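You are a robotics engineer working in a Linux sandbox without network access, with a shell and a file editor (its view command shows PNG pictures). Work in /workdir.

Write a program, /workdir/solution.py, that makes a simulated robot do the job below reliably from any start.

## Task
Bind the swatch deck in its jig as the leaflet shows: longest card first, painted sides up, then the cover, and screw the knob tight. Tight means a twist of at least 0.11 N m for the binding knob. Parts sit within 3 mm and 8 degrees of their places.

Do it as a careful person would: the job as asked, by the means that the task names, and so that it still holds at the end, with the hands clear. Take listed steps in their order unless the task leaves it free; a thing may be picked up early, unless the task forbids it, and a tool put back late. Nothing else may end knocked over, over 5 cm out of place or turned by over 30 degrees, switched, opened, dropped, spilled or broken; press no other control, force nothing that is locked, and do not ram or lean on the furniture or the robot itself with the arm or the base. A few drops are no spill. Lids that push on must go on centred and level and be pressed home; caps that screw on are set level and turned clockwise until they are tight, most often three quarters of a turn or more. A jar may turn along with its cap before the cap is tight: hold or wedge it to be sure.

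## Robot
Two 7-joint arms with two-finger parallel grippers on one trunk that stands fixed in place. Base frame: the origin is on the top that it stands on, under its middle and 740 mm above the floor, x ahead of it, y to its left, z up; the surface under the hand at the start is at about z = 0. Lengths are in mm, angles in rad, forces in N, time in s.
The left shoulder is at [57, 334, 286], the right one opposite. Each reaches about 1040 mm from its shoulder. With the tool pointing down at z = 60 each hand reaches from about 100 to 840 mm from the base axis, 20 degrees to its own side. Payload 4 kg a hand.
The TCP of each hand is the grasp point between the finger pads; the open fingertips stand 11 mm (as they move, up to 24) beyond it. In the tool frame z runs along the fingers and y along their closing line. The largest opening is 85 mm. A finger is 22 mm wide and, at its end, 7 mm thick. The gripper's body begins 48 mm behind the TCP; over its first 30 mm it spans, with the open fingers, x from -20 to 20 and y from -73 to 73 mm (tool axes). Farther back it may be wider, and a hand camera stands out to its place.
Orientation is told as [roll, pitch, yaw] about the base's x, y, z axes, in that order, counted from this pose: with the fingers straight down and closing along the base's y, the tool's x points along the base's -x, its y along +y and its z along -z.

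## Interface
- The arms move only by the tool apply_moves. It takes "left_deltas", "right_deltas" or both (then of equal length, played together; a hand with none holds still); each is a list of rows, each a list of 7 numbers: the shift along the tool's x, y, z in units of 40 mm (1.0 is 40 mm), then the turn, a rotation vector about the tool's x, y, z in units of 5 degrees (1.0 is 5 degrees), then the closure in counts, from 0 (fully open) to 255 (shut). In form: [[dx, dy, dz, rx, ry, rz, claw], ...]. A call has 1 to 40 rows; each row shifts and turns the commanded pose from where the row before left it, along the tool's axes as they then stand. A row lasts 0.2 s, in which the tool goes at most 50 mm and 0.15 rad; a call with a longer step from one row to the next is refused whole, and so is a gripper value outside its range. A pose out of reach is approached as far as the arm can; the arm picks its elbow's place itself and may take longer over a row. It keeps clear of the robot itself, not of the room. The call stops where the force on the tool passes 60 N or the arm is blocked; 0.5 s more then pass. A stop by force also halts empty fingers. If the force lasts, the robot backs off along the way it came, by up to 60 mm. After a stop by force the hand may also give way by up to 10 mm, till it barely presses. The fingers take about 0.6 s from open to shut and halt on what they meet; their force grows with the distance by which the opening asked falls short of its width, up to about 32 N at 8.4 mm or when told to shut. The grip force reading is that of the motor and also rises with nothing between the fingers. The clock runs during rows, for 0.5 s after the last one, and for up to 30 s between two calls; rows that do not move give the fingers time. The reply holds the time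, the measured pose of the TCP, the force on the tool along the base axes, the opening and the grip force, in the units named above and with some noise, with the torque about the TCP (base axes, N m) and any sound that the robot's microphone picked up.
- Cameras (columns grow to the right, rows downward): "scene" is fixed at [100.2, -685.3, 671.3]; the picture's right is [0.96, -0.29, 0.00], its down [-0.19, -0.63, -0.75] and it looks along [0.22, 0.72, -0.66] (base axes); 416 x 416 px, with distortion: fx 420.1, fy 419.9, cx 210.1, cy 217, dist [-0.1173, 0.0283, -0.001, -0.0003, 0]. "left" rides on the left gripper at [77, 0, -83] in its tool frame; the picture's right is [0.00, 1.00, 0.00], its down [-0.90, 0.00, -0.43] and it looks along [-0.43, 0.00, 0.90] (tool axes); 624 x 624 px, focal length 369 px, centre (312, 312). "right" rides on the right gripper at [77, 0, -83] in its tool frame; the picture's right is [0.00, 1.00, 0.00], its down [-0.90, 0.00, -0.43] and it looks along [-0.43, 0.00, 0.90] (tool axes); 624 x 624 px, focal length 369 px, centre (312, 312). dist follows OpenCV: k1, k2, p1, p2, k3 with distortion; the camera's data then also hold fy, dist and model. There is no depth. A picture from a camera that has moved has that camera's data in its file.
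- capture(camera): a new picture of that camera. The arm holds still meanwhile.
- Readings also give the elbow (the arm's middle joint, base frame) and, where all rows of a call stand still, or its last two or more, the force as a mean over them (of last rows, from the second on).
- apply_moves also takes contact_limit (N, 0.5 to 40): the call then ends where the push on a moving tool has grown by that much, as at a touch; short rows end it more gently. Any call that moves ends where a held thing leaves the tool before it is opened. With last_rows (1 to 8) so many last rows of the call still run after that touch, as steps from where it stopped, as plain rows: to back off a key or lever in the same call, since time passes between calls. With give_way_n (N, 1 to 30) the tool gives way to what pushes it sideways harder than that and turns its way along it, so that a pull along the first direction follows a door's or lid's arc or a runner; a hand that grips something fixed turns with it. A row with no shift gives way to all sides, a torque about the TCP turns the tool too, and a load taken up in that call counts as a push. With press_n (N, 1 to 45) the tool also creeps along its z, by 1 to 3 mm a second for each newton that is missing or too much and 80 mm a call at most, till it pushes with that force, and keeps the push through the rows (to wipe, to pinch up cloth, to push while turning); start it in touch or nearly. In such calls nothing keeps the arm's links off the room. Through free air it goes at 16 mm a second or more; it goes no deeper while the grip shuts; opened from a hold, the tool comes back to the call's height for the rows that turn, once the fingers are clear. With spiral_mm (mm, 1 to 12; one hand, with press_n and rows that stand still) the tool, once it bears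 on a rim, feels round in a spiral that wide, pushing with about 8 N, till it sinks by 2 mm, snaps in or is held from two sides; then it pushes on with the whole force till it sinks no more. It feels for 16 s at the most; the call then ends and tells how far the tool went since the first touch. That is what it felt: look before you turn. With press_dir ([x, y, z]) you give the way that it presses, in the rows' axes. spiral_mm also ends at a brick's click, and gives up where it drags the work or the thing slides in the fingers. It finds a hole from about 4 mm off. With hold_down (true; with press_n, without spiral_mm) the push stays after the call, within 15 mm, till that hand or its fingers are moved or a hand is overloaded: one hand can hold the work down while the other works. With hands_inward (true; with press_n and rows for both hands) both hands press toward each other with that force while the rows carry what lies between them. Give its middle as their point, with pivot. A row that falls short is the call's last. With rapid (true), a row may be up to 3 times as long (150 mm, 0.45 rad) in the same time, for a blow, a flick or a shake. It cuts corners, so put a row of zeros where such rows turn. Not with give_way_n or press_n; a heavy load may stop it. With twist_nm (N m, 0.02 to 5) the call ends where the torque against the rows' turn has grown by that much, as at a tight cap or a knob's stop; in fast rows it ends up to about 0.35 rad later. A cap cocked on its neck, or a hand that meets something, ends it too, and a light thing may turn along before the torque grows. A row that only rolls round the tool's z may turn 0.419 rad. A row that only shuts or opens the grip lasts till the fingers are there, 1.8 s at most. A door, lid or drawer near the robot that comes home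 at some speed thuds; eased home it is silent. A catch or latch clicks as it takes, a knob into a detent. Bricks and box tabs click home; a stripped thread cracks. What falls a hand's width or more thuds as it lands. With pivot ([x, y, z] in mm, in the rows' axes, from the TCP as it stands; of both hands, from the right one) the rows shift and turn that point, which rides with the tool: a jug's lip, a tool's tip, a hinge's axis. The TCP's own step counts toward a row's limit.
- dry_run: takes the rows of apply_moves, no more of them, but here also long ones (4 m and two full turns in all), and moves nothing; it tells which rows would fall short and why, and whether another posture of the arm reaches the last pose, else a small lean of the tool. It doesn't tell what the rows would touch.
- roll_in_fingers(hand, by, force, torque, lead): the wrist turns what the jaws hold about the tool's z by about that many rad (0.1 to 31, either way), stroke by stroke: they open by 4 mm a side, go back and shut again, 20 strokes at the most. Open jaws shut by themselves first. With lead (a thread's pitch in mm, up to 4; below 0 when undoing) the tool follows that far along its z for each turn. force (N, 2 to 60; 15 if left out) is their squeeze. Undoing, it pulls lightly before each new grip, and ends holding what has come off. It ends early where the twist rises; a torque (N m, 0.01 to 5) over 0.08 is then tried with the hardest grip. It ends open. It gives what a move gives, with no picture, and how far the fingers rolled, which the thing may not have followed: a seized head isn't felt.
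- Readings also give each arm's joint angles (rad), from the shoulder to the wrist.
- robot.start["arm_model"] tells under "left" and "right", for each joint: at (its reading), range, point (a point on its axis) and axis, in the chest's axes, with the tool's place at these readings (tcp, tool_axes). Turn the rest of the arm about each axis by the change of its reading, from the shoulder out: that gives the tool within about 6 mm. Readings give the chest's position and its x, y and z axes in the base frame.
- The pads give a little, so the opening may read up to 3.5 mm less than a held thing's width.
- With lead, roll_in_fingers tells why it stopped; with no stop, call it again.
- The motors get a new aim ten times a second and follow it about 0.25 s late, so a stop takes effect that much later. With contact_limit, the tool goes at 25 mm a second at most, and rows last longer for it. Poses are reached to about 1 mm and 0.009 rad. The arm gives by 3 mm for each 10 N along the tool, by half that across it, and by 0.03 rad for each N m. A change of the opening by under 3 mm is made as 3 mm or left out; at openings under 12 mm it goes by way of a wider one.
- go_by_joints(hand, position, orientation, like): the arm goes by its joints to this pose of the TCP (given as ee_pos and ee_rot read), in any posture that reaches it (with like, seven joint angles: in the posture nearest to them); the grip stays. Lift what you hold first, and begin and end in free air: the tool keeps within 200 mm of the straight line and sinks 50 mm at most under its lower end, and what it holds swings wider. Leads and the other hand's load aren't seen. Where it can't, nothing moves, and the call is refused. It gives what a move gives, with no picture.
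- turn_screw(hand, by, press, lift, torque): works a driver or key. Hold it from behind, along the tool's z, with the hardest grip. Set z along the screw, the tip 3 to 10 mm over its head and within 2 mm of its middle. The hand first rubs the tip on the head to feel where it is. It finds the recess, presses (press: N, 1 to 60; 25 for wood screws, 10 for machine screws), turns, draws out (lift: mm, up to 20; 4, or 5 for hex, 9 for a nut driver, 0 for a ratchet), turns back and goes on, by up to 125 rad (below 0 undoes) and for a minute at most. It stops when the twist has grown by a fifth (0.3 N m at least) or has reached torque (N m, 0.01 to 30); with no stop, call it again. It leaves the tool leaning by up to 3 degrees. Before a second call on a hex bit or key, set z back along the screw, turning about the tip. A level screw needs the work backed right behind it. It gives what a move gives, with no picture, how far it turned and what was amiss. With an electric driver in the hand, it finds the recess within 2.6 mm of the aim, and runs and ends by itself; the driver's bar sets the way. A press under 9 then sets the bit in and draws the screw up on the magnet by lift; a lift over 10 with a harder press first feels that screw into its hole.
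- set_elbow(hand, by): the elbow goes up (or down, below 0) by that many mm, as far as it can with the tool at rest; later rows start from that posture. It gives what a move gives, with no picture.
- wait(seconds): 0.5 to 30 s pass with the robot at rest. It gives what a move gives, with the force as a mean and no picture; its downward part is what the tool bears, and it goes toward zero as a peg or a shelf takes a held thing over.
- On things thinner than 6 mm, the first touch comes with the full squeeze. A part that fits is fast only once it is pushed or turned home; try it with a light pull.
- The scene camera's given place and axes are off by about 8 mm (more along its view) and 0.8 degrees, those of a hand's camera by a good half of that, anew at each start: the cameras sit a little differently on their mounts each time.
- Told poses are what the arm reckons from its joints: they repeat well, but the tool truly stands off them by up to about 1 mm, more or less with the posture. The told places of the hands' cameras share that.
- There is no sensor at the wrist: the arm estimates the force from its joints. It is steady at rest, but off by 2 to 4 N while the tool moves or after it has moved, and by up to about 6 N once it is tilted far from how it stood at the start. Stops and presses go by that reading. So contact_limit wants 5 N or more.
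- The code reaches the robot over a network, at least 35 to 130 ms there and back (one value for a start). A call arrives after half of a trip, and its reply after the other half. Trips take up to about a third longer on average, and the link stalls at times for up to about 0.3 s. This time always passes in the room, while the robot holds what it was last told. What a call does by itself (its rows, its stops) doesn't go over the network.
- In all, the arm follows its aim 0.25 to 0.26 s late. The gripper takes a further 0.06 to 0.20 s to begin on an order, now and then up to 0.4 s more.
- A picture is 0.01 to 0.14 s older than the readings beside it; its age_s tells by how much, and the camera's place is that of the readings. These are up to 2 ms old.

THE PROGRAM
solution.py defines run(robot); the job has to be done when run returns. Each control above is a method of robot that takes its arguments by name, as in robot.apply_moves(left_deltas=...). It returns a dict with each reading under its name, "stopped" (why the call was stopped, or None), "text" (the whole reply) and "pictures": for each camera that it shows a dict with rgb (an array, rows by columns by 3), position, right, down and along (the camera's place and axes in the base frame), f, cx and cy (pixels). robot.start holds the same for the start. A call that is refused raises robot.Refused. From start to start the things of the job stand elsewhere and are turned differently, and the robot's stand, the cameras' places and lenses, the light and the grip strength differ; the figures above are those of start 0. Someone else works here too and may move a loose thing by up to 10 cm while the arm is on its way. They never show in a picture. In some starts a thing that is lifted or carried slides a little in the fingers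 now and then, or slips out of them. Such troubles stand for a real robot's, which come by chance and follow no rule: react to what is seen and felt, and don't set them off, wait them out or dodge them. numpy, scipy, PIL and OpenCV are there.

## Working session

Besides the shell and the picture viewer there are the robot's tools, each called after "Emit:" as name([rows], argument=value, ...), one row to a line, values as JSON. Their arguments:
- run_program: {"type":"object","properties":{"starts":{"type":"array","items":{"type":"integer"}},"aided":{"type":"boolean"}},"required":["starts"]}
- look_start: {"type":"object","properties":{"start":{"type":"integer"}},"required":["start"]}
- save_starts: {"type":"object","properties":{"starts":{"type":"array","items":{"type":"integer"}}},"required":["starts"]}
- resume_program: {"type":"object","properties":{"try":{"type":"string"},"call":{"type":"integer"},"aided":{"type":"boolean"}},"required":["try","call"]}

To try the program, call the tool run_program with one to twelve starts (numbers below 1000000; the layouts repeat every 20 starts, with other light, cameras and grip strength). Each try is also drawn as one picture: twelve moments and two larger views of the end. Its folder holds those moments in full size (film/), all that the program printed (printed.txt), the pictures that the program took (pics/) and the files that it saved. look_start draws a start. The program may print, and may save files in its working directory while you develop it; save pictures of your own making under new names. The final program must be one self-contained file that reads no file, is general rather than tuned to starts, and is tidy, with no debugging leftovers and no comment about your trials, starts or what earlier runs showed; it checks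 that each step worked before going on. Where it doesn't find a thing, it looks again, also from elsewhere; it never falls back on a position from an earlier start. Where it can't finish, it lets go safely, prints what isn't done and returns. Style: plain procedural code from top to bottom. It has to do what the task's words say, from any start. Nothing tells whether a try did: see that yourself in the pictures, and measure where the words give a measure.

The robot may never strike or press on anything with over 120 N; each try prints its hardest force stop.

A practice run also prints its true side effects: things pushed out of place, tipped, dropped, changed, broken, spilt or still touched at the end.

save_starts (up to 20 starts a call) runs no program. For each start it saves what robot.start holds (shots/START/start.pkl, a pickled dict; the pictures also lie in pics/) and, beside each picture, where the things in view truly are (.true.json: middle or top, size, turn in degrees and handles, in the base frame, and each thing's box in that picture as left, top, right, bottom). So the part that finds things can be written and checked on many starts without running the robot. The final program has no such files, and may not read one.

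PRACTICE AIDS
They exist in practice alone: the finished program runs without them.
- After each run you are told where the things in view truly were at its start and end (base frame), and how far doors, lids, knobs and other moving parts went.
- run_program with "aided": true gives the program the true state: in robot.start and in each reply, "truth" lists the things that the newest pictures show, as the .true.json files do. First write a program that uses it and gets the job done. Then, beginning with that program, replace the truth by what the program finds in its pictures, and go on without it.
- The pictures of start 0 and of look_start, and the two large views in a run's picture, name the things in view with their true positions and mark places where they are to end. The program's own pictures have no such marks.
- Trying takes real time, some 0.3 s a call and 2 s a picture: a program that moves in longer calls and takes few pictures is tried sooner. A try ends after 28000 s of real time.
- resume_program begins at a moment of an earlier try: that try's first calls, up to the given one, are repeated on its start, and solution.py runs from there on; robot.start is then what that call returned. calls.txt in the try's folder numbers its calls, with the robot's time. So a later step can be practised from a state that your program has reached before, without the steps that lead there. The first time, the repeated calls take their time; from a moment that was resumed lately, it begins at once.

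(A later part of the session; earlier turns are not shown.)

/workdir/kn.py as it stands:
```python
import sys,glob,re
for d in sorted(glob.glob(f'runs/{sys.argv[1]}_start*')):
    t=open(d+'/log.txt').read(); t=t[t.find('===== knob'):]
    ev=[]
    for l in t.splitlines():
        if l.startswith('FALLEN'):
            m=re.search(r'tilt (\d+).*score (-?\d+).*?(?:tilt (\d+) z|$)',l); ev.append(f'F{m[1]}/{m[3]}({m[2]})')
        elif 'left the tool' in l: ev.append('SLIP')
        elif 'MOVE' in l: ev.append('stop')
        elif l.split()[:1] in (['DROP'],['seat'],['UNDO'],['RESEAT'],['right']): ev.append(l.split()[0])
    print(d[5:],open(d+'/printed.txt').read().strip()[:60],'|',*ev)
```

```bash
cd /workdir && cp main.py main_v18.py && ls && python3 kn.py 098 | head -100; wc -l main.py
```

```text
aided1.py
all_left.png
all_right.png
all_scene.png
build.py
data.py
dropcall.py
drops.pkl
edit1.py
faces.pkl
fallvis.py
hung.py
hungcall.py
kn.py
knobset.pkl
knobset.py
knobvis.py
kv.py
lib0.py
lib1.py
light.py
light2.py
lost.pkl
lost2.pkl
lostpics.py
m.png
m2.png
main.py
main_v1.py
main_v10.py
main_v11.py
main_v12.py
main_v13.py
main_v14.py
main_v15.py
main_v16.py
main_v17.py
main_v18.py
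main_v2.py
main_v3.py
main_v4.py
main_v5.py
main_v6.py
main_v7.py
main_v8.py
main_v9.py
mklost.py
mktest.py
mont.py
mounts.pkl
pics
rec.py
rep.py
rests.pkl
rolls.py
rough
runs
shots
show.tmpl
slides.py
snip.py
snip.tmpl
snip2.py
snip_drops.py
snip_recover.py
snip_right.py
snip_right2.py
solution.py
st.py
stacked.pkl
start0
summ.py
t1.py
t10.py
t11.py
t12.py
t13.py
t14.py
t15.py
t16.py
t17.py
t18.py
t19.py
t2.py
t20.py
t21.py
t22.py
t23.py
t24.py
t3.py
t4.py
t5.py
t6.py
t7.py
t8.py
t9.py
vis0.py
vision.py
098_start1010 The deck is bound and the knob is tight. | DROP right stop seat
098_start1032 The deck is bound and the knob is tight. | DROP F56/59(1008) right SLIP F90/90(811) right F90/90(718) right F90/90(678) right stop seat
098_start1037 The deck is bound and the knob is tight. | DROP F56/63(979) right stop seat
098_start1052 The deck is bound and the knob is tight. | DROP F180/180(412) right F56/55(989) right stop seat
098_start1082 The deck is bound and the knob is tight. | DROP F180/180(539) right F90/90(631) right stop seat
098_start1086 The deck is bound and the knob is tight. | DROP F180/180(417) right SLIP F180/180(429) right F90/90(494) right stop seat
098_start1102 The deck is bound and the knob is tight. | DROP F56/58(1022) right F56/59(988) right stop seat
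098_start1130 The deck is bound and the knob is tight. | DROP stop seat
098_start1149 The deck is bound and the knob is tight. | DROP F90/90(655) right F90/90(586) right stop seat
098_start1177 The deck is bound and the knob is tight. | SLIP F90/90(638) right DROP F90/90(746) right stop seat
098_start1184 The deck is bound and the knob is tight. | DROP
098_start126 The deck is bound and the knob is tight. | DROP F180/180(444) right F90/90(465) right stop seat
1348 main.py
```

```bash
cd /workdir && cat build.py && sed -n 1,480p main.py
```

```text
import sys,re
s=open('main.py').read()
if sys.argv[1]=='final':
    s=re.sub(r'(?s)# DEV-BEGIN.*?# DEV-END\n+','',s)
    s=''.join(l for l in s.splitlines(True) if not l.rstrip().endswith('# DEV'))
elif len(sys.argv)>2: s=s.replace('\nINJECT = 0.0','\nINJECT = '+sys.argv[2]).replace('KNOB_INJECT = 0.0','KNOB_INJECT = '+(sys.argv[3:] or ['0.0'])[0])
compile(s,'solution.py','exec'); open('solution.py','w').write(s); print(len(s.splitlines()),'lines')
"""Bind the swatch deck with the right hand: cards from long to short, the cover, then the knob.

Lengths are in mm and angles in rad. A pose is a 4 x 4 matrix in the base frame. The frame of a
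flat part has its origin in the middle of the hole on the printed face, x toward the head end and
z out of that face. The jig's frame has its origin under the post at z = 0, with the same x.
"""
import cv2
import numpy as np
from scipy import ndimage
from scipy.optimize import least_squares
from scipy.spatial.transform import Rotation

# The kit: sizes, heights over the table, and the twist asked of the knob.
WIDTH = 36.0
HOLE_FROM_HEAD = 12.0
HOLE_RADIUS = 3.1
CARDS = [dict(name=f"{n} mm card", length=n, thick=2.0, tone="white") for n in range(170, 73, -8)]
COVER = dict(name="cover", length=64, thick=3.0, tone="navy")
BACK = dict(name="deck back", length=178, thick=3.0, tone="navy")
BOARD_Z, RISER_Z, BACK_Z, SHOULDER_Z, POST_Z = 6.0, 14.0, 21.0, 49.4, 56.0
POST_RADIUS = 2.5
PAST_RISERS, DECK_TAIL, DECK_MIDDLE, BOARD_END, LEAFLET_X = -208.0, -115.0, -44.0, 81.0, 101.0
LEAFLET_SLOPE = 0.73
KNOB_WIDTH, KNOB_HEIGHT, KNURL_HEIGHT, THREAD_PITCH = 22.0, 17.0, 10.0, 0.8
GROOVE_RADIUS, RIM_RADIUS, COLLAR_RADIUS = 8.62, 10.9, 6.5
RESTING_TILTS = np.radians([0, 56, 90, 180])
TIGHT_NM, LEAST_TURNS = 0.18, 4

# The robot: the hand's geometry, and how it travels and looks (viewpoints are in the jig's frame).
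FINGERS_DOWN = np.diag([-1.0, 1.0, -1.0, 1.0])
CAMERA_IN_TOOL = np.array([[0, -0.9, -0.43, 77], [1, 0, 0, 0], [0, -0.43, 0.9, -83], [0, 0, 0, 1]])
CAMERA_LEAN = 0.44
TIP = 23.0
KNOB_GRASP = np.array([[-1, 0, 0, 0], [0, 1, 0, 0], [0, 0, -1, TIP - 12], [0, 0, 0, 1]])
HALF_FINGER = 11.0
LEANS = np.radians([0, 8, 14, 20, 28])
CLEAR_SPOT, CLEAR_SPOT_YAW, CLEAR_SPOT_LEAN = (55.0, -28.0), np.radians(-100), np.radians(63)
TRAVEL_Z = 95.0
MIDDLE_YAW = -1.45
VIEWPOINTS = ([(-5, -150), (-5, 110)], [(-70, -250), (-70, 0), (-70, 200)], [(-5, -250), (-5, -20), (-5, 200)])
WORK_POSTURE = [0.0, 0.33, -0.66, 1.45, 0.2, 1.43, 2.49]


class NotDone(Exception):
    """A step could not be finished."""


# DEV-BEGIN
import pickle, time
DEV = dict(log=None, pics=[], truth={})
np.set_printoptions(precision=2, suppress=True, linewidth=250)


def note(*a):
    if DEV["log"] is None:
        DEV["log"] = open("log.txt", "w")
    print(*a, file=DEV["log"], flush=True)


def mark(hand, bench, tag):
    note("=====", tag, "t", hand["reading"]["time"])
    DEV["tag"] = tag
    DEV.setdefault("states", {})[tag] = pickle.dumps((hand["mount"], bench, hand["reading"]["time"]))
    pickle.dump(DEV["states"], open("states.pkl", "wb"))


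def fmt(T):
    return f"{T[:3, 3]} rpy {Rotation.from_matrix(T[:3, :3]).as_euler('xyz', degrees=True)}"


INJECT = 0.0
KNOB_INJECT = 0.0
RNG = np.random.default_rng()


def inject(hand, part, target):
    name = part["name"] if part else "knob"
    if name in DEV.setdefault("dropped", set()) or RNG.random() >= (INJECT if part else KNOB_INJECT) or not holds(hand, WIDTH if part else KNOB_WIDTH):
        return
    DEV["dropped"].add(name)
    rows = rows_through(hand["aim"], route(hand, target), hand["claw"], 40)
    rows = rows_through(hand["aim"], route(hand, target)[1:], hand["claw"], 40)
    k = int(RNG.integers(0, len(rows)))
    f = RNG.random()
    rows = rows[:k] + [[v * f for v in rows[k][:6]] + rows[k][6:]] + [r[:6] + [claw_for(46 if part else 32)] for r in (rows[k + 1:k + 3] or [[0] * 7])]
    hand["robot"].apply_moves(right_deltas=rows)
    hand["robot"].wait(seconds=0.5)
    set_fingers(hand, 0)
    hand["aim"] = tool_pose(hand["reading"])
    note("DROP at", hand["aim"][:3, 3])


def truth(part):
    for t in DEV["truth"].values():
        if "size" in t and t["size"][1] == (part["length"] if part else 22):
            return f"TRUE {t['centre']} yaw {t.get('yaw')} tilt {t.get('tilt')} z {t.get('foot_top_z')}"
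    return ""
# DEV-END


# Poses

def nudges(steps):
    """Poses from rows of shift and rotation vector."""
    steps = np.asarray(steps, float)
    poses = np.tile(np.eye(4), steps.shape[:-1] + (1, 1))
    poses[..., :3, :3] = Rotation.from_rotvec(steps[..., 3:]).as_matrix()
    poses[..., :3, 3] = steps[..., :3]
    return poses


def shift(x=0.0, y=0.0, z=0.0):
    return nudges([x, y, z, 0, 0, 0])


def turn(yaw=0.0, lean=0.0):
    return nudges([0, 0, 0, 0, 0, yaw]) @ nudges([0, 0, 0, 0, lean, 0])


def carry(poses, points):
    """Points given in the frame of each pose, in the frame that holds the poses."""
    return points @ np.swapaxes(poses[..., :3, :3], -1, -2) + poses[..., None, :3, 3]


def yaw_of(pose, near=0.0):
    """The heading of a pose, from its y axis, within half a turn of a given one."""
    return (np.arctan2(-pose[0, 1], pose[1, 1]) - near + np.pi) % (2 * np.pi) + near - np.pi


def place_of(pose):
    return shift(*pose[:3, 3])


def middle_of(part):
    return shift(HOLE_FROM_HEAD - part["length"] / 2)


def tilt_of(pose):
    return np.arccos(np.clip(pose[2, 2], -1, 1))


def apart(a, b):
    return np.linalg.norm(a[:2, 3] - b[:2, 3])


def about_middle(part, nudge):
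    """A change of a part's pose that is given about its middle."""
    return middle_of(part) @ nudge @ np.linalg.inv(middle_of(part))


def grid(*axes):
    return np.stack(np.meshgrid(*axes, indexing="ij"), axis=-1).reshape(-1, len(axes))


# Pictures

def make_view(picture, mount):
    """A picture with its camera's corrected pose, and the tones in which the parts stand out."""
    told = shift(*picture["position"])
    axes = np.column_stack([picture[key] for key in ("right", "down", "along")])
    told[:3, :3] = Rotation.from_matrix(axes).as_matrix()
    rgb = cv2.GaussianBlur(np.asarray(picture["rgb"], np.float32), (0, 0), 0.6)
    red, green, blue = np.moveaxis(rgb, 2, 0)
    yellow = np.log((red + green + 40) / (2 * blue + 40))
    brass = cv2.morphologyEx(np.clip((yellow - np.median(yellow) - 0.15) / 0.3, 0, 1), cv2.MORPH_CLOSE, ring(0, 2))
    lines = 1 - ((rgb + 30) / (cv2.morphologyEx(rgb, cv2.MORPH_CLOSE, ring(0, 3)) + 30)).min(axis=2)
    return dict(told=told, pose=told @ mount, f=picture["f"],
                centre=np.array([picture["cx"], picture["cy"]]) - 0.5,
                rgb=rgb, white=rgb.min(axis=2), grey=rgb.mean(axis=2), lines=lines, brass=brass,
                navy=200 * (blue - red) / (blue + red + 20))


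def project(view, points):
    local = (points - view["pose"][:3, 3]) @ view["pose"][:3, :3]
    return view["centre"] + view["f"] * local[..., :2] / np.maximum(local[..., 2:], 1)


def on_plane(view, pixel, z):
    ray = view["pose"][:3, :3] @ np.append((pixel - view["centre"]) / view["f"], 1)
    eye = view["pose"][:3, 3]
    return eye + ray * (z - eye[2]) / ray[2]


def sample(view, tone, points):
    """The picture's values at a table of points in space."""
    pixels = project(view, points).astype(np.float32)
    return cv2.remap(view[tone], pixels, None, cv2.INTER_LINEAR, borderMode=cv2.BORDER_REPLICATE)


def top_view(view, tone, z, yaw=0.0, pitch=1):
    """The plane at height z at one pixel for `pitch` millimetres, its points, and which of them are in view."""
    x, y = np.mgrid[-300:300:pitch, -300:300:pitch]
    points = carry(shift(*on_plane(view, view["centre"] - [0, 60], z)) @ turn(yaw), np.stack([x, y, 0 * x], axis=-1))
    seen = (np.abs(project(view, points) - view["centre"]) < view["centre"] - 2).all(axis=-1)
    return sample(view, tone, points), points, seen


def ring(inner, outer):
    n = int(outer)
    radius = np.hypot(*np.mgrid[-n:n + 1, -n:n + 1])
    return ((radius >= inner) & (radius <= outer)).astype(np.uint8)


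def spokes(count):
    angles = np.linspace(0, 2 * np.pi, count, endpoint=False)
    return np.column_stack([np.cos(angles), np.sin(angles), 0 * angles])


def peaks(score, points, least, count):
    """The points at the highest local peaks of a score."""
    top = (score == cv2.dilate(score, ring(0, 8))) & (score > least)
    return points[top][np.argsort(-score[top])][:count]


def fit_disc(view, tone, centre, radius, reach):
    """Centre and radius of a dark level disc, and the share of its rim that agrees."""
    ways = spokes(48)
    terms = np.column_stack([ways[:, :2], np.ones(len(ways))])
    radii = radius + np.linspace(-reach, reach, 61)
    for _ in range(3):
        profiles = sample(view, tone, centre + ways[:, None] * radii[:, None])
        slopes = ndimage.gaussian_filter1d(profiles, 3, axis=1, order=1, mode="nearest")
        rim = radii[slopes.argmax(axis=1)]
        weights = np.ones(len(rim))
        for _ in range(8):
            answer = np.linalg.lstsq(terms * weights[:, None], rim * weights, rcond=None)[0]
            weights = 1 / np.hypot(1, (terms @ answer - rim) / (0.05 * radius))
        centre = centre + [answer[0], answer[1], 0]
    return centre, answer[2], np.mean(weights > 0.5)


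def find_holes(view, tone, z):
    """The centres of the punched holes in faces of this tone that lie at this height."""
    flat, points, seen = top_view(view, tone, z)
    depth = cv2.erode(cv2.blur(flat, (3, 3)), ring(5.5, 7)) - cv2.blur(flat, (3, 3))
    discs = [fit_disc(view, tone, point, HOLE_RADIUS, 2.0) for point in peaks(depth * seen, points, 15, 30)]
    return [centre for centre, radius, share in discs if share > 0.5 and 2.0 < radius < 3.8]


def fit_mount(views):
    """How the camera sits off its told pose: the cards' holes must agree between all views."""
    z = RISER_Z + 1.5
    sightings = [(view, project(view, hole)) for view in views for hole in find_holes(view, "white", z)]
    if len(sightings) < 15:
        return None

    def spots(step):
        mount = nudges(step)
        return np.array([on_plane(dict(view, pose=view["told"] @ mount), pixel, z)[:2] for view, pixel in sightings])

    def scatter(step):
        found = spots(step)
        return np.concatenate([(found - mean @ found).ravel(), step / [50, 50, 50, 0.1, 0.1, 0.1]])

    step = np.zeros(6)
    for gap in (25, 4, 1.5):
        found = spots(step)
        same = np.linalg.norm(found[:, None] - found, axis=-1) < gap
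        mean = same / same.sum(axis=1, keepdims=True)
        step = least_squares(scatter, step, x_scale=[1, 1, 1, 0.003, 0.003, 0.003], loss="soft_l1", f_scale=0.3).x
    note("mount", step[:3], step[3:] * 1000, "rms", scatter(step)[:-6].std().round(2), "n", np.sum(same.sum(axis=1) > 2))  # DEV
    return nudges(step) if np.sum(same.sum(axis=1) > 2) >= 15 else None


def outline(part):
    """Points round a part's face (two sides, head, tail, hole) and their outward normals."""
    tail = HOLE_FROM_HEAD - part["length"]
    along, across = np.linspace(tail + 2, HOLE_FROM_HEAD - 2, 30), np.linspace(2 - WIDTH / 2, WIDTH / 2 - 2, 16)
    rows = np.array([(x, side * WIDTH / 2, 0, 0, side, 0) for side in (-1, 1) for x in along]
                    + [(x, y, 0, np.sign(x), 0, 0) for x in (HOLE_FROM_HEAD, tail) for y in across]
                    + [(*HOLE_RADIUS * way, *-way) for way in spokes(12)])
    return rows[:, :3], rows[:, 3:]


def contrasts(view, part, poses):
    """How clearly each of the outline's five stretches shows at each pose, from -1 to 1."""
    points, normals = outline(part)
    inside = sample(view, part["tone"], carry(poses, points - 0.8 * normals))
    outside = sample(view, part["tone"], carry(poses, points + 1.5 * normals))
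    stretches = np.split(np.tanh((inside - outside) / 20), [30, 60, 76, 92], axis=1)
    return np.column_stack([stretch.mean(axis=1) for stretch in stretches])


def best_pose(view, part, poses):
    """The one of these poses at which the part's outline shows best, and its score."""
    stretches = contrasts(view, part, poses)
    scores = 0.6 * stretches.mean(axis=1) + 0.4 * stretches[:, :4].min(axis=1)
    return poses[scores.argmax()], scores.max()


def search_pose(view, part, pose, spread):
    """The best match near a pose, by trials about the part's middle that close in round by round."""
    random = np.random.default_rng(0)
    for shrink in (1.0, 0.6, 0.3, 0.15):
        steps = np.vstack([np.zeros(6), random.normal(size=(1500, 6)) * spread * shrink])
        pose, score = best_pose(view, part, pose @ about_middle(part, nudges(steps)))
    return pose, score


def rim_pixels(view, part, pose, reach):
    """For each outline point, the pixel of the first clear edge going outward, and whether there is one."""
    points, normals = outline(part)
    offsets = np.arange(-reach - 0.6, reach + 0.65, 0.1)
    probes = points[:, None] + normals[:, None] * offsets[:, None]
    on_hole = np.linalg.norm(points, axis=1, keepdims=True) < 2 * HOLE_RADIUS
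    smear = (np.cross([0, 0, 1], normals) * np.where(on_hole, 0.2, 0.8))[:, None]
    tone = "white" if part["tone"] == "white" else "grey"
    profiles = np.mean([sample(view, tone, carry(pose, probes + k * smear)) for k in (-1, 0, 1)], axis=0)
    slopes = -10 * ndimage.gaussian_filter1d(profiles, 2, axis=1, order=1)[:, 6:-6]
    if part["tone"] == "navy":
        # A dark part is darker than what lies behind it, but lighter than its own side wall.
        sight = carry(np.linalg.inv(pose), view["pose"][None, :3, 3]) - points
        slopes[np.sum(sight * normals, axis=1) < 0.25 * sight[:, 2]] *= -1
    inner = slopes[:, 1:-1]
    clear = inner > np.maximum(8, 0.4 * slopes.max(axis=1, keepdims=True))
    edges = clear & (inner > slopes[:, :-2]) & (inner >= slopes[:, 2:])
    rim = points + normals * offsets[7 + edges.argmax(axis=1), None]
    return project(view, carry(pose, rim)), edges.any(axis=1)


def fit_outline(view, part, pose, spread, pads_at=np.inf):
    """The pose that fits the edges best, and the share of them that agree. The pads hide some."""
    points, normals = outline(part)
    shown = (np.abs(points[:, 0] - pads_at) > HALF_FINGER + 2) | (normals[:, 1] == 0)

    def misfit(step):
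        gaps = np.sum((project(view, carry(pose @ nudges(step), points)) - pixels) * across, axis=1)
        return np.concatenate([gaps[found & shown], 0.5 * step / spread])

    step = np.zeros(6)
    for reach in (2.6, 1.5, 1.0):
        now = pose @ nudges(step)
        pixels, found = rim_pixels(view, part, now, reach)
        along = project(view, carry(now, points + np.cross([0, 0, 1], normals))) - project(view, carry(now, points))
        across = along[:, ::-1] * [1, -1] / np.linalg.norm(along, axis=1, keepdims=True)
        step = least_squares(misfit, step, x_scale=spread, loss="cauchy", f_scale=0.6).x
    return pose @ nudges(step), np.sum(np.abs(misfit(step)[:-6]) < 0.8) / shown.sum()


def find_flat_parts(view, parts):
    """Part, pose and score of all that lie level on risers, told apart by their length."""
    found = []
    for tone, thick in {(part["tone"], part["thick"]) for part in parts}:
        for hole in find_holes(view, tone, RISER_Z + thick):
            poses = shift(*hole) @ nudges(grid([0], [0], [0], [0], [0], np.radians(np.arange(0, 360, 1.5))))
            rough = poses[contrasts(view, dict(COVER, tone=tone), poses)[:, :3].mean(axis=1).argmax()]
            near = [-0.6, 0, 0.6]
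            poses = rough @ nudges(grid(near, near, [0], [0], [0], np.radians(np.arange(-2.4, 2.5, 0.4))))
            fits = [(part, *best_pose(view, part, poses)) for part in parts if part["tone"] == tone]
            found.append(max(fits, key=lambda fit: fit[2]))
    return [fit for fit in found if fit[2] > 0.75]


def face_at(view, part, pose):
    """The colours where the part's face would be at this pose, at one pixel a millimetre."""
    x, y = np.mgrid[HOLE_FROM_HEAD - part["length"]:HOLE_FROM_HEAD, -WIDTH / 2:WIDTH / 2] + 0.5
    return sample(view, "rgb", carry(pose, np.stack([x, y, 0 * x], axis=-1)))


def find_face(view, part, z):
    """The level pose at this height that looks most like the part's face, and how well it matches."""
    face = cv2.resize(part["face"], None, fx=0.5, fy=0.5, interpolation=cv2.INTER_AREA)
    from_corner = shift(part["length"] - HOLE_FROM_HEAD - 1, WIDTH / 2 - 1)
    fits = []
    for yaw in np.radians(np.arange(0, 360, 5)):
        flat, points, _ = top_view(view, "rgb", z, yaw, pitch=2)
        _, match, _, (column, row) = cv2.minMaxLoc(cv2.matchTemplate(flat, face, cv2.TM_CCORR_NORMED))
        fits.append((shift(*points[row, column]) @ turn(yaw) @ from_corner, match))
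    return max(fits, key=lambda fit: fit[1])


def detail_of(face, blur):
    """The pattern of a face at one scale, whatever the light on it."""
    fine, coarse = (cv2.GaussianBlur(np.log(face + 30), (0, 0), size) for size in (blur, 3 * blur))
    detail = (fine - coarse)[::round(blur), ::round(blur)].ravel()
    return detail / (detail.std() + 0.001)


def fit_face(views, part, pose):
    """The pose near this one at which the face matches all views best, and their correlation there."""
    def moved(step):
        return pose @ about_middle(part, nudges((step - 1) * [10, 10, 15, 0.3, 0.2, 0.2]))

    def misfit(step):
        gaps = [detail_of(face_at(view, part, moved(step)), blur) - wanted for view in views]
        return np.concatenate(gaps + [2 * (step - 1)])

    step = np.ones(6)
    for blur in (3, 1.5, 0.8):
        wanted = detail_of(part["face"], blur)
        step = least_squares(misfit, step, diff_step=0.02, loss="cauchy", max_nfev=12).x
    return moved(step), 1 - np.mean(misfit(step)[:-6] ** 2) / 2


def find_back(view):
    """The pose of the empty deck back: a navy strip of its size, with the post near one end."""
    flat, points, seen = top_view(view, "navy", BACK_Z)
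    for level in (10, 0, 20, -10, 30):
        labels, _ = ndimage.label(ndimage.binary_opening((flat > level) & seen, iterations=2))
        for label in np.flatnonzero(np.bincount(labels.ravel())[1:] > 4000) + 1:
            middle, size, angle = cv2.minAreaRect(points[labels == label][:, :2].astype(np.float32))
            if abs(max(size) - BACK["length"]) < 14 and abs(min(size) - WIDTH) < 7:
                yaw = np.radians(angle + 90 * (size[0] < size[1]))
                ends = [shift(*middle, BACK_Z) @ turn(yaw + half) @ shift(max(size) / 2 - HOLE_FROM_HEAD)
                        for half in (0, np.pi)]
                return min(ends, key=lambda end: sample(view, "navy", end[:3, 3] + 2 * spokes(8)[None]).min())
    return None


def find_discs(view, z):
    """Likely places of the knob's top near this height: plain discs of its size."""
    flat, points, seen = top_view(view, "rgb", z)
    steps = []
    for way in spokes(24)[:, :2]:
        inner, rim, outer = (np.roll(flat, np.round((RIM_RADIUS + out) * way).astype(int), axis=(0, 1))
                             for out in (-6, -1.4, 1.6))
        steps.append(np.abs(outer - rim).sum(axis=2) - np.abs(rim - inner).sum(axis=2))
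    return peaks(np.tanh(np.sort(steps, axis=0)[2:12] / 40).mean(axis=0) * seen, points, 0.2, 30)


def fit_knob_top(view, pose, spread):
    """The pose of the knob's top that fits its groove and its rim best, and the share of them that agrees."""
    ways = spokes(60)
    circles = ways * np.array([GROOVE_RADIUS, RIM_RADIUS])[:, None, None]

    def misfit(step):
        gaps = np.sum((project(view, carry(pose @ nudges(step), circles)) - pixels) * across, axis=-1)
        return np.concatenate([(gaps * [[1], [0.4]])[found], 0.5 * step / spread])

    step = np.zeros(6)
    for reach in (1.5, 1.0, 0.8):
        offsets = ways[:, None] * np.linspace(-reach, reach, 41)[:, None]
        probes = carry(pose @ nudges(step), circles[:, :, None] + offsets)
        groove = ndimage.gaussian_filter1d(sample(view, "lines", probes[0]), 2, axis=1)
        slopes = ndimage.gaussian_filter1d(sample(view, "rgb", probes[1]), 2, axis=1, order=1, mode="nearest")
        signs = np.array([20 * groove, 0.8 * np.abs(slopes).sum(axis=2) / reach])
        pixels = project(view, np.take_along_axis(probes, signs.argmax(axis=2)[..., None, None], axis=2)[:, :, 0])
        found = signs.max(axis=2) > 1
        across = project(view, probes[:, :, -1]) - project(view, probes[:, :, 0])
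        across /= np.linalg.norm(across, axis=-1, keepdims=True)
        step = least_squares(misfit, step, x_scale=spread, loss="cauchy", f_scale=0.4).x
    return pose @ nudges(step), np.sum(np.abs(misfit(step)[:-6]) < 0.5) / found.size


def find_knob_top(view, z, play, wanted, least):
    """The pose of the knob's top near this height at a wanted spot, tilted by about `play`, or None."""
    best, best_share = None, least
    for spot in filter(wanted, find_discs(view, z)):
        pose, share = fit_knob_top(view, shift(*spot), np.array([3, 3, 3, play, play, 0.01]))
        marks = sample(view, "lines", carry(pose, spokes(16)[:, None] * np.linspace(1, 6.5, 4)[:, None])).mean()
        if share > 0.5: note("disc", fmt(pose), "share %.2f marks %.3f" % (share, marks), truth(None))  # DEV
        if share > best_share and marks < 0.045 and abs(pose[2, 3] - z) < 10:
            best, best_share = pose, share
    return best


def find_brass(view, z):
    """Likely places of a fallen knob near this height: patches of brass of its size."""
    flat, points, seen = top_view(view, "brass", z)
    return peaks((cv2.blur(flat, (15, 15)) - cv2.blur(flat, (45, 45))) * seen, points, 0.45, 10)


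def knob_rims(top):
    """Points on both rims of the knob's knurled head, and on both of its collar."""
    return carry(top, np.array([[radius * way - [0, 0, z] for way in spokes(24) for z in (0, height)]
                                for radius, height in ((RIM_RADIUS, KNURL_HEIGHT), (COLLAR_RADIUS, KNOB_HEIGHT))]))


def resting_at(spot, top):
    """The shift that brings the knob from this pose to rest with its head over a spot of the ground."""
    return shift(*spot - [*(top @ shift(z=-KNURL_HEIGHT / 2))[:2, 3], knob_rims(top)[..., 2].min()])


def silhouette(view, top, middle):
    """How the knob shows on the level plane round a point, at two pixels a millimetre."""
    eye = view["pose"][:3, 3]
    mask = np.zeros((80, 80), np.float32)
    for rims in knob_rims(top):
        cast = eye + (rims - eye) * (middle[2] - eye[2]) / (rims[:, 2:] - eye[2]) - middle
        cv2.fillConvexPoly(mask, cv2.convexHull(np.round(2 * cast[:, 1::-1] + 40).astype(np.int32)), 1)
```

```bash
cd /workdir && sed -n 480,900p main.py
```

```text
        cv2.fillConvexPoly(mask, cv2.convexHull(np.round(2 * cast[:, 1::-1] + 40).astype(np.int32)), 1)
    return mask


def fit_fallen_knob(views, spot):
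    """The resting pose near a spot of the ground in which the knob covers the brass in all views best, or None."""
    middle = spot + [0, 0, KNURL_HEIGHT]
    x, y = np.mgrid[-35:35:0.5, -35:35:0.5]
    flats = [sample(view, "brass", middle + np.stack([x, y, 0 * x], axis=-1)) - 0.4 for view in views]
    fits = []
    for tilt, yaw in grid(RESTING_TILTS, np.radians(np.arange(0, 360, 7.5))):
        top = resting_at(spot, turn(yaw, -tilt)) @ turn(yaw, -tilt)
        scores = [cv2.matchTemplate(flat, silhouette(view, top, middle), cv2.TM_CCORR) for view, flat in zip(views, flats)]
        _, score, _, (column, row) = cv2.minMaxLoc(np.mean(scores, axis=0))
        fits.append((shift(row / 2 - 15, column / 2 - 15) @ top, score))
    top, score = max(fits, key=lambda fit: fit[1])
    note("FALLEN tilt %.0f yaw %.0f" % (np.degrees(tilt_of(top)), np.degrees(yaw_of(top))), (top @ shift(z=-8.5))[:3, 3], "score %.0f" % score, truth(None))  # DEV
    return top if score > 250 else None


# The hand

def tool_pose(reading, side="right"):
    pose = shift(*reading[side + "_ee_pos"])
    pose[:3, :3] = Rotation.from_euler("xyz", reading[side + "_ee_rot"]).as_matrix()
    return pose @ FINGERS_DOWN


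def rows_through(start, poses, claw, step):
    """Rows for apply_moves that go straight from pose to pose, by at most `step` each."""
    rows = []
    for end in poses:
        spin = Rotation.from_matrix(start[:3, :3].T @ end[:3, :3]).as_rotvec()
        way = start[:3, :3].T @ (end[:3, 3] - start[:3, 3])
        count = int(np.ceil(max(np.linalg.norm(way) / step, np.linalg.norm(spin) / 0.13, 1)))
        for i in range(count):
            part_way = Rotation.from_rotvec(-spin * i / count).apply(way) / count
            rows.append([*map(float, part_way / 40), *map(float, np.degrees(spin) / count / 5), claw])
        start = end
    return rows


def move(hand, *poses, step=40, **limits):
    """Goes through the poses and tells whether the tool got to the last one."""
    rows = rows_through(hand["aim"], poses, hand["claw"], step)
    for first in range(0, len(rows), 40):
        hand["reading"] = hand["robot"].apply_moves(right_deltas=rows[first:first + 40], **limits)
        if hand["reading"]["stopped"]:
            break
    if not hand["reading"]["stopped"] and np.linalg.norm(hand["reading"]["right_ee_pos"] - poses[-1][:3, 3]) > 2:
        hand["reading"] = hand["robot"].wait(seconds=0.5)
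        note("settle", np.linalg.norm(hand["reading"]["right_ee_pos"] - poses[-1][:3, 3]).round(1))  # DEV
    tool = tool_pose(hand["reading"])
    error = np.linalg.inv(poses[-1]) @ tool
    error = np.concatenate([error[:3, 3], Rotation.from_matrix(error[:3, :3]).as_rotvec()])
    there = not hand["reading"]["stopped"] and np.linalg.norm(error[:3]) < 4 and np.linalg.norm(error[3:]) < 0.04
    # Rows count from the commanded pose, which no reading tells: follow it, corrected a little each time.
    hand["aim"] = poses[-1] @ nudges(0.2 * error) if there else tool
    if not there: note("   MOVE", fmt(poses[-1] @ FINGERS_DOWN), "err", error[:3], error[3:] * 1000, hand["reading"]["right_wrist_force"], hand["reading"]["stopped"])  # DEV
    return there


def lower(hand, pose, step=3):
    """Goes straight down to a pose, and stops at a touch."""
    return move(hand, pose, step=step, contact_limit=8)


def route(hand, pose):
    """The way to a pose: up to travelling height, across with the wrist turning within its range, down."""
    start, end = (shift(z=max(0, TRAVEL_Z - p[2, 3])) @ p for p in (hand["aim"], pose))
    swing = yaw_of(end, MIDDLE_YAW) - yaw_of(start, MIDDLE_YAW + hand["reading"]["right_joint angles"][6])
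    way = [start]
    if abs(swing) > 2:
        way.append(place_of((start + end) / 2) @ turn(swing / 2) @ np.linalg.inv(place_of(start)) @ start)
    return way + [end, pose]


def reachable(hand, *poses):
    rows = rows_through(hand["aim"], poses, hand["claw"], 150)
    return len(rows) <= 40 and "fall short" not in hand["robot"].dry_run(right_deltas=rows)["text"]


def travel(hand, pose):
    return move(hand, *route(hand, pose))


def rise(hand):
    return move(hand, shift(z=max(0, TRAVEL_Z - hand["aim"][2, 3])) @ hand["aim"])


def claw_for(opening):
    return 255 * max(0, 1 - opening / 85)


def tip_reach(opening):
    """How far the fingertips stand beyond the TCP; they swing on an arc."""
    return np.sqrt(57 ** 2 - (opening / 2 - 5.5) ** 2) - 32.7


def set_fingers(hand, opening):
    hand["claw"] = claw_for(opening)
    hand["reading"] = hand["robot"].apply_moves(right_deltas=[[0, 0, 0, 0, 0, 0, hand["claw"]]])


def holds(hand, width):
    return abs(hand["reading"]["right_gripper_width"] - width) < 3


def lay_down(hand, pose):
    """Lowers what the hand holds to a pose of the tool, or till it touches, and lets go."""
    if travel(hand, shift(z=20) @ pose):
        lower(hand, pose)
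    set_fingers(hand, hand["reading"]["right_gripper_width"] + 10)
    rise(hand)


def look(hand):
    hand["reading"] = hand["robot"].wait(seconds=0.5)
    reply = hand["robot"].capture(camera="right")  # DEV
    DEV["truth"].update({t["name"]: t for t in reply.get("truth", [])})  # DEV
    DEV["pics"].append(dict(cam="right", tag=DEV.get("tag"), pic={k: v for k, v in reply["pictures"]["right"].items() if k != "rgb"}, mount=hand["mount"], tool=tool_pose(hand["reading"]), truth=dict(DEV["truth"])))  # DEV
    pickle.dump(DEV["pics"], open("log.pkl", "wb")); note("  pic", len(DEV["pics"]) - 1, "t", hand["reading"]["time"])  # DEV
    return make_view(reply["pictures"]["right"], hand["mount"])  # DEV
    return make_view(hand["robot"].capture(camera="right")["pictures"]["right"], hand["mount"])


def look_from(hand, eye, lean=CAMERA_LEAN):
    """A picture with the camera at this pose's place; at the usual lean it looks straight down."""
    camera = (CAMERA_IN_TOOL @ hand["mount"])[:3, 3]
    travel(hand, eye @ turn(lean=lean) @ FINGERS_DOWN @ shift(*-camera))
    return look(hand)


def look_over(hand, jig, spots):
    """Wide views of the board from over these spots, with the open fingers out of the way."""
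    hand["claw"] = claw_for(85)
    return [look_from(hand, jig @ shift(x, y, 320), lean=0.35) for x, y in spots]


# Getting ready

def make_room(hand):
    """Parks the left hand, and brings the right arm into a posture that reaches the whole board."""
    robot = hand["robot"]
    parked = shift(400, 450, 320) @ FINGERS_DOWN
    robot.apply_moves(left_deltas=rows_through(tool_pose(robot.start, "left"), [parked], 0, 40))
    reading = robot.go_by_joints(hand="right", position=[374, -40, 272], orientation=[0, CAMERA_LEAN, 0],
                                 like=WORK_POSTURE)
    hand.update(reading=reading, aim=tool_pose(reading))


def note_parts(parts, views):
    """Notes, for each part that is seen for the first time, its riser, its place on it and its face."""
    sightings = [(*fit, view) for view in views for fit in find_flat_parts(view, parts)]
    for part, pose, _, view in sorted(sightings, key=lambda sighting: -sighting[2]):
        if part["riser"] is None:
            part.update(riser=pose, place=pose, face=face_at(view, part, pose))


def survey(hand, parts):
    """Finds the jig and the parts, and calibrates the camera on the cards; gives the state of the bench."""
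    for x, y in ((340, -40), (340, 80), (340, -180), (280, -40)):
        overview = look_from(hand, shift(x, y, 380))
        back = find_back(overview)
        if back is not None:
            break
    else:
        raise NotDone("the deck back was not found")
    jig = shift(z=-BACK_Z) @ back
    views = look_over(hand, jig, VIEWPOINTS[0])
    for x in (-50, -20, -80):
        for yaw in (0, -np.pi / 2, -np.pi):
            travel(hand, jig @ shift(x, 0, 166) @ turn(yaw) @ FINGERS_DOWN)
            views.append(look(hand))
        mount = fit_mount(views)
        if mount is not None:
            break
    else:
        raise NotDone("too few cards were seen to calibrate the camera")
    hand["mount"] = mount
    for view in [overview] + views:
        view["pose"] = view["told"] @ mount
    back = find_back(overview)
    if back is not None:
        jig = shift(z=-BACK_Z) @ back
    note("jig rough", fmt(jig))  # DEV
    back, _ = search_pose(views[-3], BACK, jig @ shift(z=BACK_Z), np.array([2, 2, 0, 0, 0, 0.015]))
    note("jig fine", fmt(back), _, truth(BACK))  # DEV
    note_parts(parts, [overview] + views[:2])
    note("jig", fmt(back), "found", sum(part["riser"] is not None for part in parts))  # DEV
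    return dict(jig=shift(z=-BACK_Z) @ back, parts=parts, top=BACK_Z, top_part=BACK, turns=0)


def measure_post(hand, bench):
    """Sets the jig's origin on the post, as seen from straight above with the tool upright."""
    for height in (100, 100, 120, 90):
        view = look_from(hand, bench["jig"] @ shift(z=POST_Z + height), lean=0)
        guess = (bench["jig"] @ shift(z=POST_Z - 1))[:3, 3]
        centre, radius, share = fit_disc(view, bench["top_part"]["tone"], guess, POST_RADIUS + 0.5, 2.4)
        note("post", centre, "r %.2f share %.2f" % (radius, share), "eye", view["pose"][:3, 3])  # DEV
        if share > 0.6 and 1.9 < radius < 3.4:
            bench["jig"][:2, 3] = centre[:2]
            if apart(view["pose"], bench["jig"]) < 2.5:
                return
    raise NotDone("the post was not found")


def clearance(bench, tool, opening):
    """The least gap between the hand at this pose and the things of the job. The fingers may just touch tops."""
    sections = ((0, 11, 7), (6, 11, 8), (12, 11, 9), (25, 11, 13), (40, 14, 25))
    fingers = [(x * half, side * (opening / 2 + y * thick), tip_reach(opening) - up) for up, half, thick in sections
               for x, y, side in grid([-1, -0.5, 0, 0.5, 1], [0, 0.5, 1], [-1, 1])]
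    points = carry(tool, np.vstack([fingers, CAMERA_IN_TOOL[:3, 3] + grid([20], [-25, 25], [5])]))
    boxes = [(bench["jig"], *box) for box in ((-500, 500, 500, BOARD_Z), (-30, 20, 26, BACK_Z),
                                              (-175, 13, 20, bench["top"]), (-23, -17, 24, POST_Z))]
    for part in bench["parts"]:
        tail = HOLE_FROM_HEAD - part["length"]
        if part["riser"] is not None:
            boxes.append((part["riser"], tail + 8, HOLE_FROM_HEAD - 8, 8, RISER_Z))
        if part["place"] is not None:
            boxes.append((part["place"], tail - 1, HOLE_FROM_HEAD + 1, WIDTH / 2 + 1, RISER_Z + part["thick"] + 1))
    x, _, z = carry(np.linalg.inv(bench["jig"]), points).T
    gaps = [np.min(LEAFLET_X + LEAFLET_SLOPE * z - x)]
    for pose, rear, front, half, top in boxes:
        x, y, _ = carry(np.linalg.inv(pose), points).T
        gaps.append(np.max([rear - x, x - front, np.abs(y) - half, points[:, 2] + 2 - top], axis=0).min())
    return min(gaps)


# Cards and cover

def finger_pose(lean):
    """The leaning tool's pose over the middle of its fingertips, with their lowest corners at z = 0."""
    return shift(z=HALF_FINGER * np.sin(abs(lean))) @ turn(lean=lean) @ FINGERS_DOWN @ shift(z=-TIP)


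def grasp_on(part, lean, depth):
    """The tool's pose in the part's frame for a grip by the long edges: at the middle, but clear of the jig's pins."""
    return shift(-max(part["length"] / 2 - HOLE_FROM_HEAD, 38 + 6 * np.tan(lean)), 0, -depth) @ finger_pose(lean)


def plan_grasp(hand, bench, part, place, asides):
    """The best grasp, shifted along the part by one of `asides`, that the arm reaches with room for the fingers.

    A part with no space under it can only be pinched with the corners of leaning fingertips."""
    for depth, leans in ((10 - part["thick"], LEANS), (5.5, LEANS), (part["thick"] + 1.5, LEANS[3:])):
        for aside in asides:
            for lean in leans:
                grasp = shift(aside) @ grasp_on(part, lean, depth)
                free = min(clearance(bench, place @ grasp, opening) for opening in (WIDTH, WIDTH + 7)) > 0
                if free and reachable(hand, *route(hand, place @ grasp)):
                    note("grasp depth %.1f aside %.1f lean %.0f" % (depth, aside, np.degrees(lean)))  # DEV
                    return grasp
    return None


def see_lying(view, part, place):
    """The exact pose of a part that is expected to lie level near this place, or None. Glare may hide one edge."""
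    rough, score = search_pose(view, part, place, np.array([1.5, 1.5, 0, 0, 0, 0.02]))
    pose, share = fit_outline(view, part, rough, np.array([2, 2, 0.05, 0.001, 0.001, 0.03]))
    note("lying", fmt(pose), "score %.2f share %.2f" % (score, share), truth(part))  # DEV
    return shift(*pose[:2, 3], place[2, 3]) @ turn(yaw_of(pose)) if score > 0.45 and share > 0.5 else None


def pads_along(held):
    """Where along the held part the pads are."""
    return (np.linalg.inv(held) @ shift(z=TIP - 7))[0, 3]


def headroom(part, held):
    """How far over a surface the held part's underside must stay, for the fingertips to keep clear of it."""
    corners = np.array([(x, y, TIP) for x in (-HALF_FINGER, HALF_FINGER) for y in (-WIDTH / 2, WIDTH / 2)])
    return max(0.3 - carry(np.linalg.inv(held), corners)[:, 2].min() - part["thick"], 1)


def see_held(hand, part, held):
    """The pose of the held part in the tool's frame, or None if it isn't there."""
    view = look(hand)
    if not holds(hand, WIDTH):
        note("NOT HELD", hand["reading"]["right_gripper_width"], truth(part))  # DEV
        return None
    tool = tool_pose(hand["reading"])
    best, best_share = None, 0.5
    for slack in (0.2, 1, 3):
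        spread = np.array([1.5 * slack, 0.6, 2.5 * slack, 0.02, 0.06 * slack, 0.005])
        rough, score = search_pose(view, part, tool @ held, spread)
        pose, share = fit_outline(view, part, rough, np.array([2, 2, 2, 0.05, 0.05, 0.03]), pads_along(held))
        note("held", slack, fmt(pose), "change", fmt(np.linalg.inv(tool @ held) @ pose), "score %.2f share %.2f" % (score, share), truth(part))  # DEV
        if score > 0.6 and share > best_share:
            best, best_share = np.linalg.inv(tool) @ pose, share
            if share > 0.65:
                break
    return best


def settled(part, pose):
    """A measured pose, levelled if it is so low that the part can only lie flat on the board."""
    x, y, z = (pose @ middle_of(part))[:3, 3]
    flat = shift(x, y, BOARD_Z + part["thick"]) @ turn(yaw_of(pose)) @ np.linalg.inv(middle_of(part))
    return flat if z < flat[2, 3] + 2 else pose


def look_for(hand, bench, part):
    """Looks over the board until the part is found, and measures from two sides how it lies."""
    for spots in VIEWPOINTS:
        views = look_over(hand, bench["jig"], spots)
        note_parts(bench["parts"], views)
        if part["face"] is None:
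            continue
        rough, _ = max((find_face(view, part, z) for view in views for z in (12, 40)), key=lambda fit: fit[1])
        x, y, _ = (np.linalg.inv(bench["jig"]) @ rough @ middle_of(part))[:3, 3]
        views = [look_from(hand, bench["jig"] @ shift(min(x + 25, 10), y + side, 220), lean=0.35) for side in (-50, 50)]
        guesses = [find_face(view, part, z)[0] @ about_middle(part, turn(lean=lean))
                   for view in views for z, lean in ((10, 0), (20, 0), (40, -0.2), (50, -0.15))]
        pose, match = max((fit_face(views, part, guess) for guess in guesses), key=lambda fit: fit[1])
        note("LOST found", fmt(rough @ middle_of(part)), "->", fmt(pose @ middle_of(part) @ shift(z=-part["thick"] / 2)), "share %.2f" % match, truth(part))  # DEV
        # The cards look much alike: near the post, the one on top of the stack must match clearly worse.
        near_stack = apart(pose, bench["jig"]) < 30 and bench["top_part"] is not BACK
        rival = fit_face(views, bench["top_part"], pose)[1] if near_stack else 0
        note("rival %.2f" % rival)  # DEV
        if 1 - match < min(0.3, 0.7 * (1 - rival)):
            return settled(part, pose)
    raise NotDone(f"the {part['name']} was not found")


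def plan_sweep(hand, bench, part, place):
    """Openings and poses of the tool that bring a leaning part up onto the nearest riser, if that is free, or None.

    One finger stands beyond the riser, while the other comes in against the part's low edge."""
    risers = [other["riser"] for other in bench["parts"] if other["riser"] is not None]
    riser = min(risers, key=lambda riser: abs((np.linalg.inv(riser) @ place @ middle_of(part))[1, 3]))
    for other in (other for other in bench["parts"] if other["place"] is not None):
        along = (np.linalg.inv(place @ middle_of(part)) @ other["place"] @ middle_of(other))[0, 3]
        across = (np.linalg.inv(riser) @ other["place"])[1, 3]
        if abs(along) < (part["length"] + other["length"]) / 2 and abs(across) < WIDTH:
            return None
    for aside in np.array([0, -1, 1, -2, 2, -3, 3]) * part["length"] / 9:
        x, y, _ = (np.linalg.inv(riser) @ place @ middle_of(part) @ shift(aside))[:3, 3]
        if abs(y) > 35 or np.sign(y) * place[2, 1] > -0.1:
            continue
        for lean in LEANS:
            sweep = [(opening, riser @ shift(x, np.sign(y) * (opening - WIDTH - 3) / 2, BOARD_Z + 0.5 - riser[2, 3])
                      @ finger_pose(lean) @ shift(z=TIP - tip_reach(opening)))
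                     for opening in np.arange(WIDTH + abs(y) + 6, WIDTH, -4)]
            opening, start = sweep[0]
            if clearance(bench, start, opening) > 0 and reachable(hand, *route(hand, start)):
                note("SHOVE across %.1f" % y, "tilt %.1f" % np.degrees(tilt_of(place)), "aside %.0f" % aside)  # DEV
                return sweep
    return None


def sweep_onto_riser(hand, sweep):
    """Carries out a planned sweep; the part is to be looked for again afterwards."""
    opening, start = sweep[0]
    hand["claw"] = claw_for(opening)
    if travel(hand, shift(z=25) @ start) and lower(hand, start):
        for opening, pose in sweep[1:]:
            hand["claw"] = claw_for(opening)
            if not move(hand, pose, contact_limit=10):
                break
        move(hand, shift(z=3) @ hand["aim"])
        note("swept", opening, hand["reading"]["right_gripper_width"], hand["reading"]["right_wrist_force"])  # DEV
        set_fingers(hand, WIDTH - 4 if opening < WIDTH + 5 else opening)
        set_fingers(hand, opening + 6)
    rise(hand)


def plan_push(hand, bench, part, place):
    """First and last pose of the shut fingers that push a part by its head along its lane, or None.

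    The push ends with the part's middle past the risers, where the fingers have room on both sides."""
    lying = np.linalg.inv(bench["jig"]) @ place
    x, y, _ = (lying @ shift(HOLE_FROM_HEAD))[:3, 3]
    stroke = (lying @ middle_of(part))[0, 3] - PAST_RISERS
    if stroke < 5:
        return None
    for aside in sorted(np.arange(-14, 15, 2), key=abs):
        start = bench["jig"] @ shift(x + HALF_FINGER + 7, y + aside, BOARD_Z + tip_reach(0)) @ FINGERS_DOWN
        way = [start @ shift(along) for along in np.linspace(0, stroke + 7, 40)]
        if min(clearance(bench, pose, 0) for pose in way) > 0 and reachable(hand, *route(hand, start), way[-1]):
            note("PUSH aside", aside, "head", x, y)  # DEV
            return start, way[-1]
    return None


def push_along_lane(hand, start, end):
    """Feels for the board and skims along it; the pushed part is to be looked for again afterwards."""
    set_fingers(hand, 0)
    if travel(hand, shift(z=25) @ start) and lower(hand, shift(z=3) @ start):
        move(hand, shift(z=-3) @ start, step=1, contact_limit=5)
        note("touch", hand["reading"]["right_ee_pos"], start[:3, 3], hand["reading"]["right_wrist_force"])  # DEV
        skim = shift(z=hand["reading"]["right_ee_pos"][2] + 0.4 - start[2, 3])
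        move(hand, shift(z=2) @ skim @ start, skim @ start)
        move(hand, skim @ end, step=5, contact_limit=8)
        note("pushed", hand["reading"]["right_ee_pos"], end[:3, 3], hand["reading"]["right_wrist_force"], hand["reading"]["stopped"])  # DEV
    rise(hand)


def grip_part(hand, place, grasp):
    """Comes down on a part, grips it and lifts it; gives its pose in the tool's frame, or None."""
    hand["claw"] = claw_for(WIDTH + 7)
    if not move(hand, shift(z=50) @ place @ grasp, shift(z=18) @ place @ grasp):
        return None
    lower(hand, place @ grasp, step=4)
    held = np.linalg.inv(tool_pose(hand["reading"])) @ place
    if held[2, 3] < np.linalg.inv(grasp)[2, 3] + 3.5:
        set_fingers(hand, 0)
        note("grip", hand["reading"]["right_gripper_width"], hand["reading"]["right_grasp_force"], "short by %.1f" % (held[2, 3] - np.linalg.inv(grasp)[2, 3]))  # DEV
        if holds(hand, WIDTH):
            hand["gripped_at"] = hand["aim"]
            rise(hand)
            return held
        move(hand, shift(z=5) @ hand["aim"])
    rise(hand)
    return None


def put_back(hand, part, held):
    """Lays the held part on its riser again, for a fresh grip. It goes high, since a far end may droop."""
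    note("PUT BACK")  # DEV
    above = max(0.5, headroom(part, held) + BOARD_Z + 1 - RISER_Z)
```

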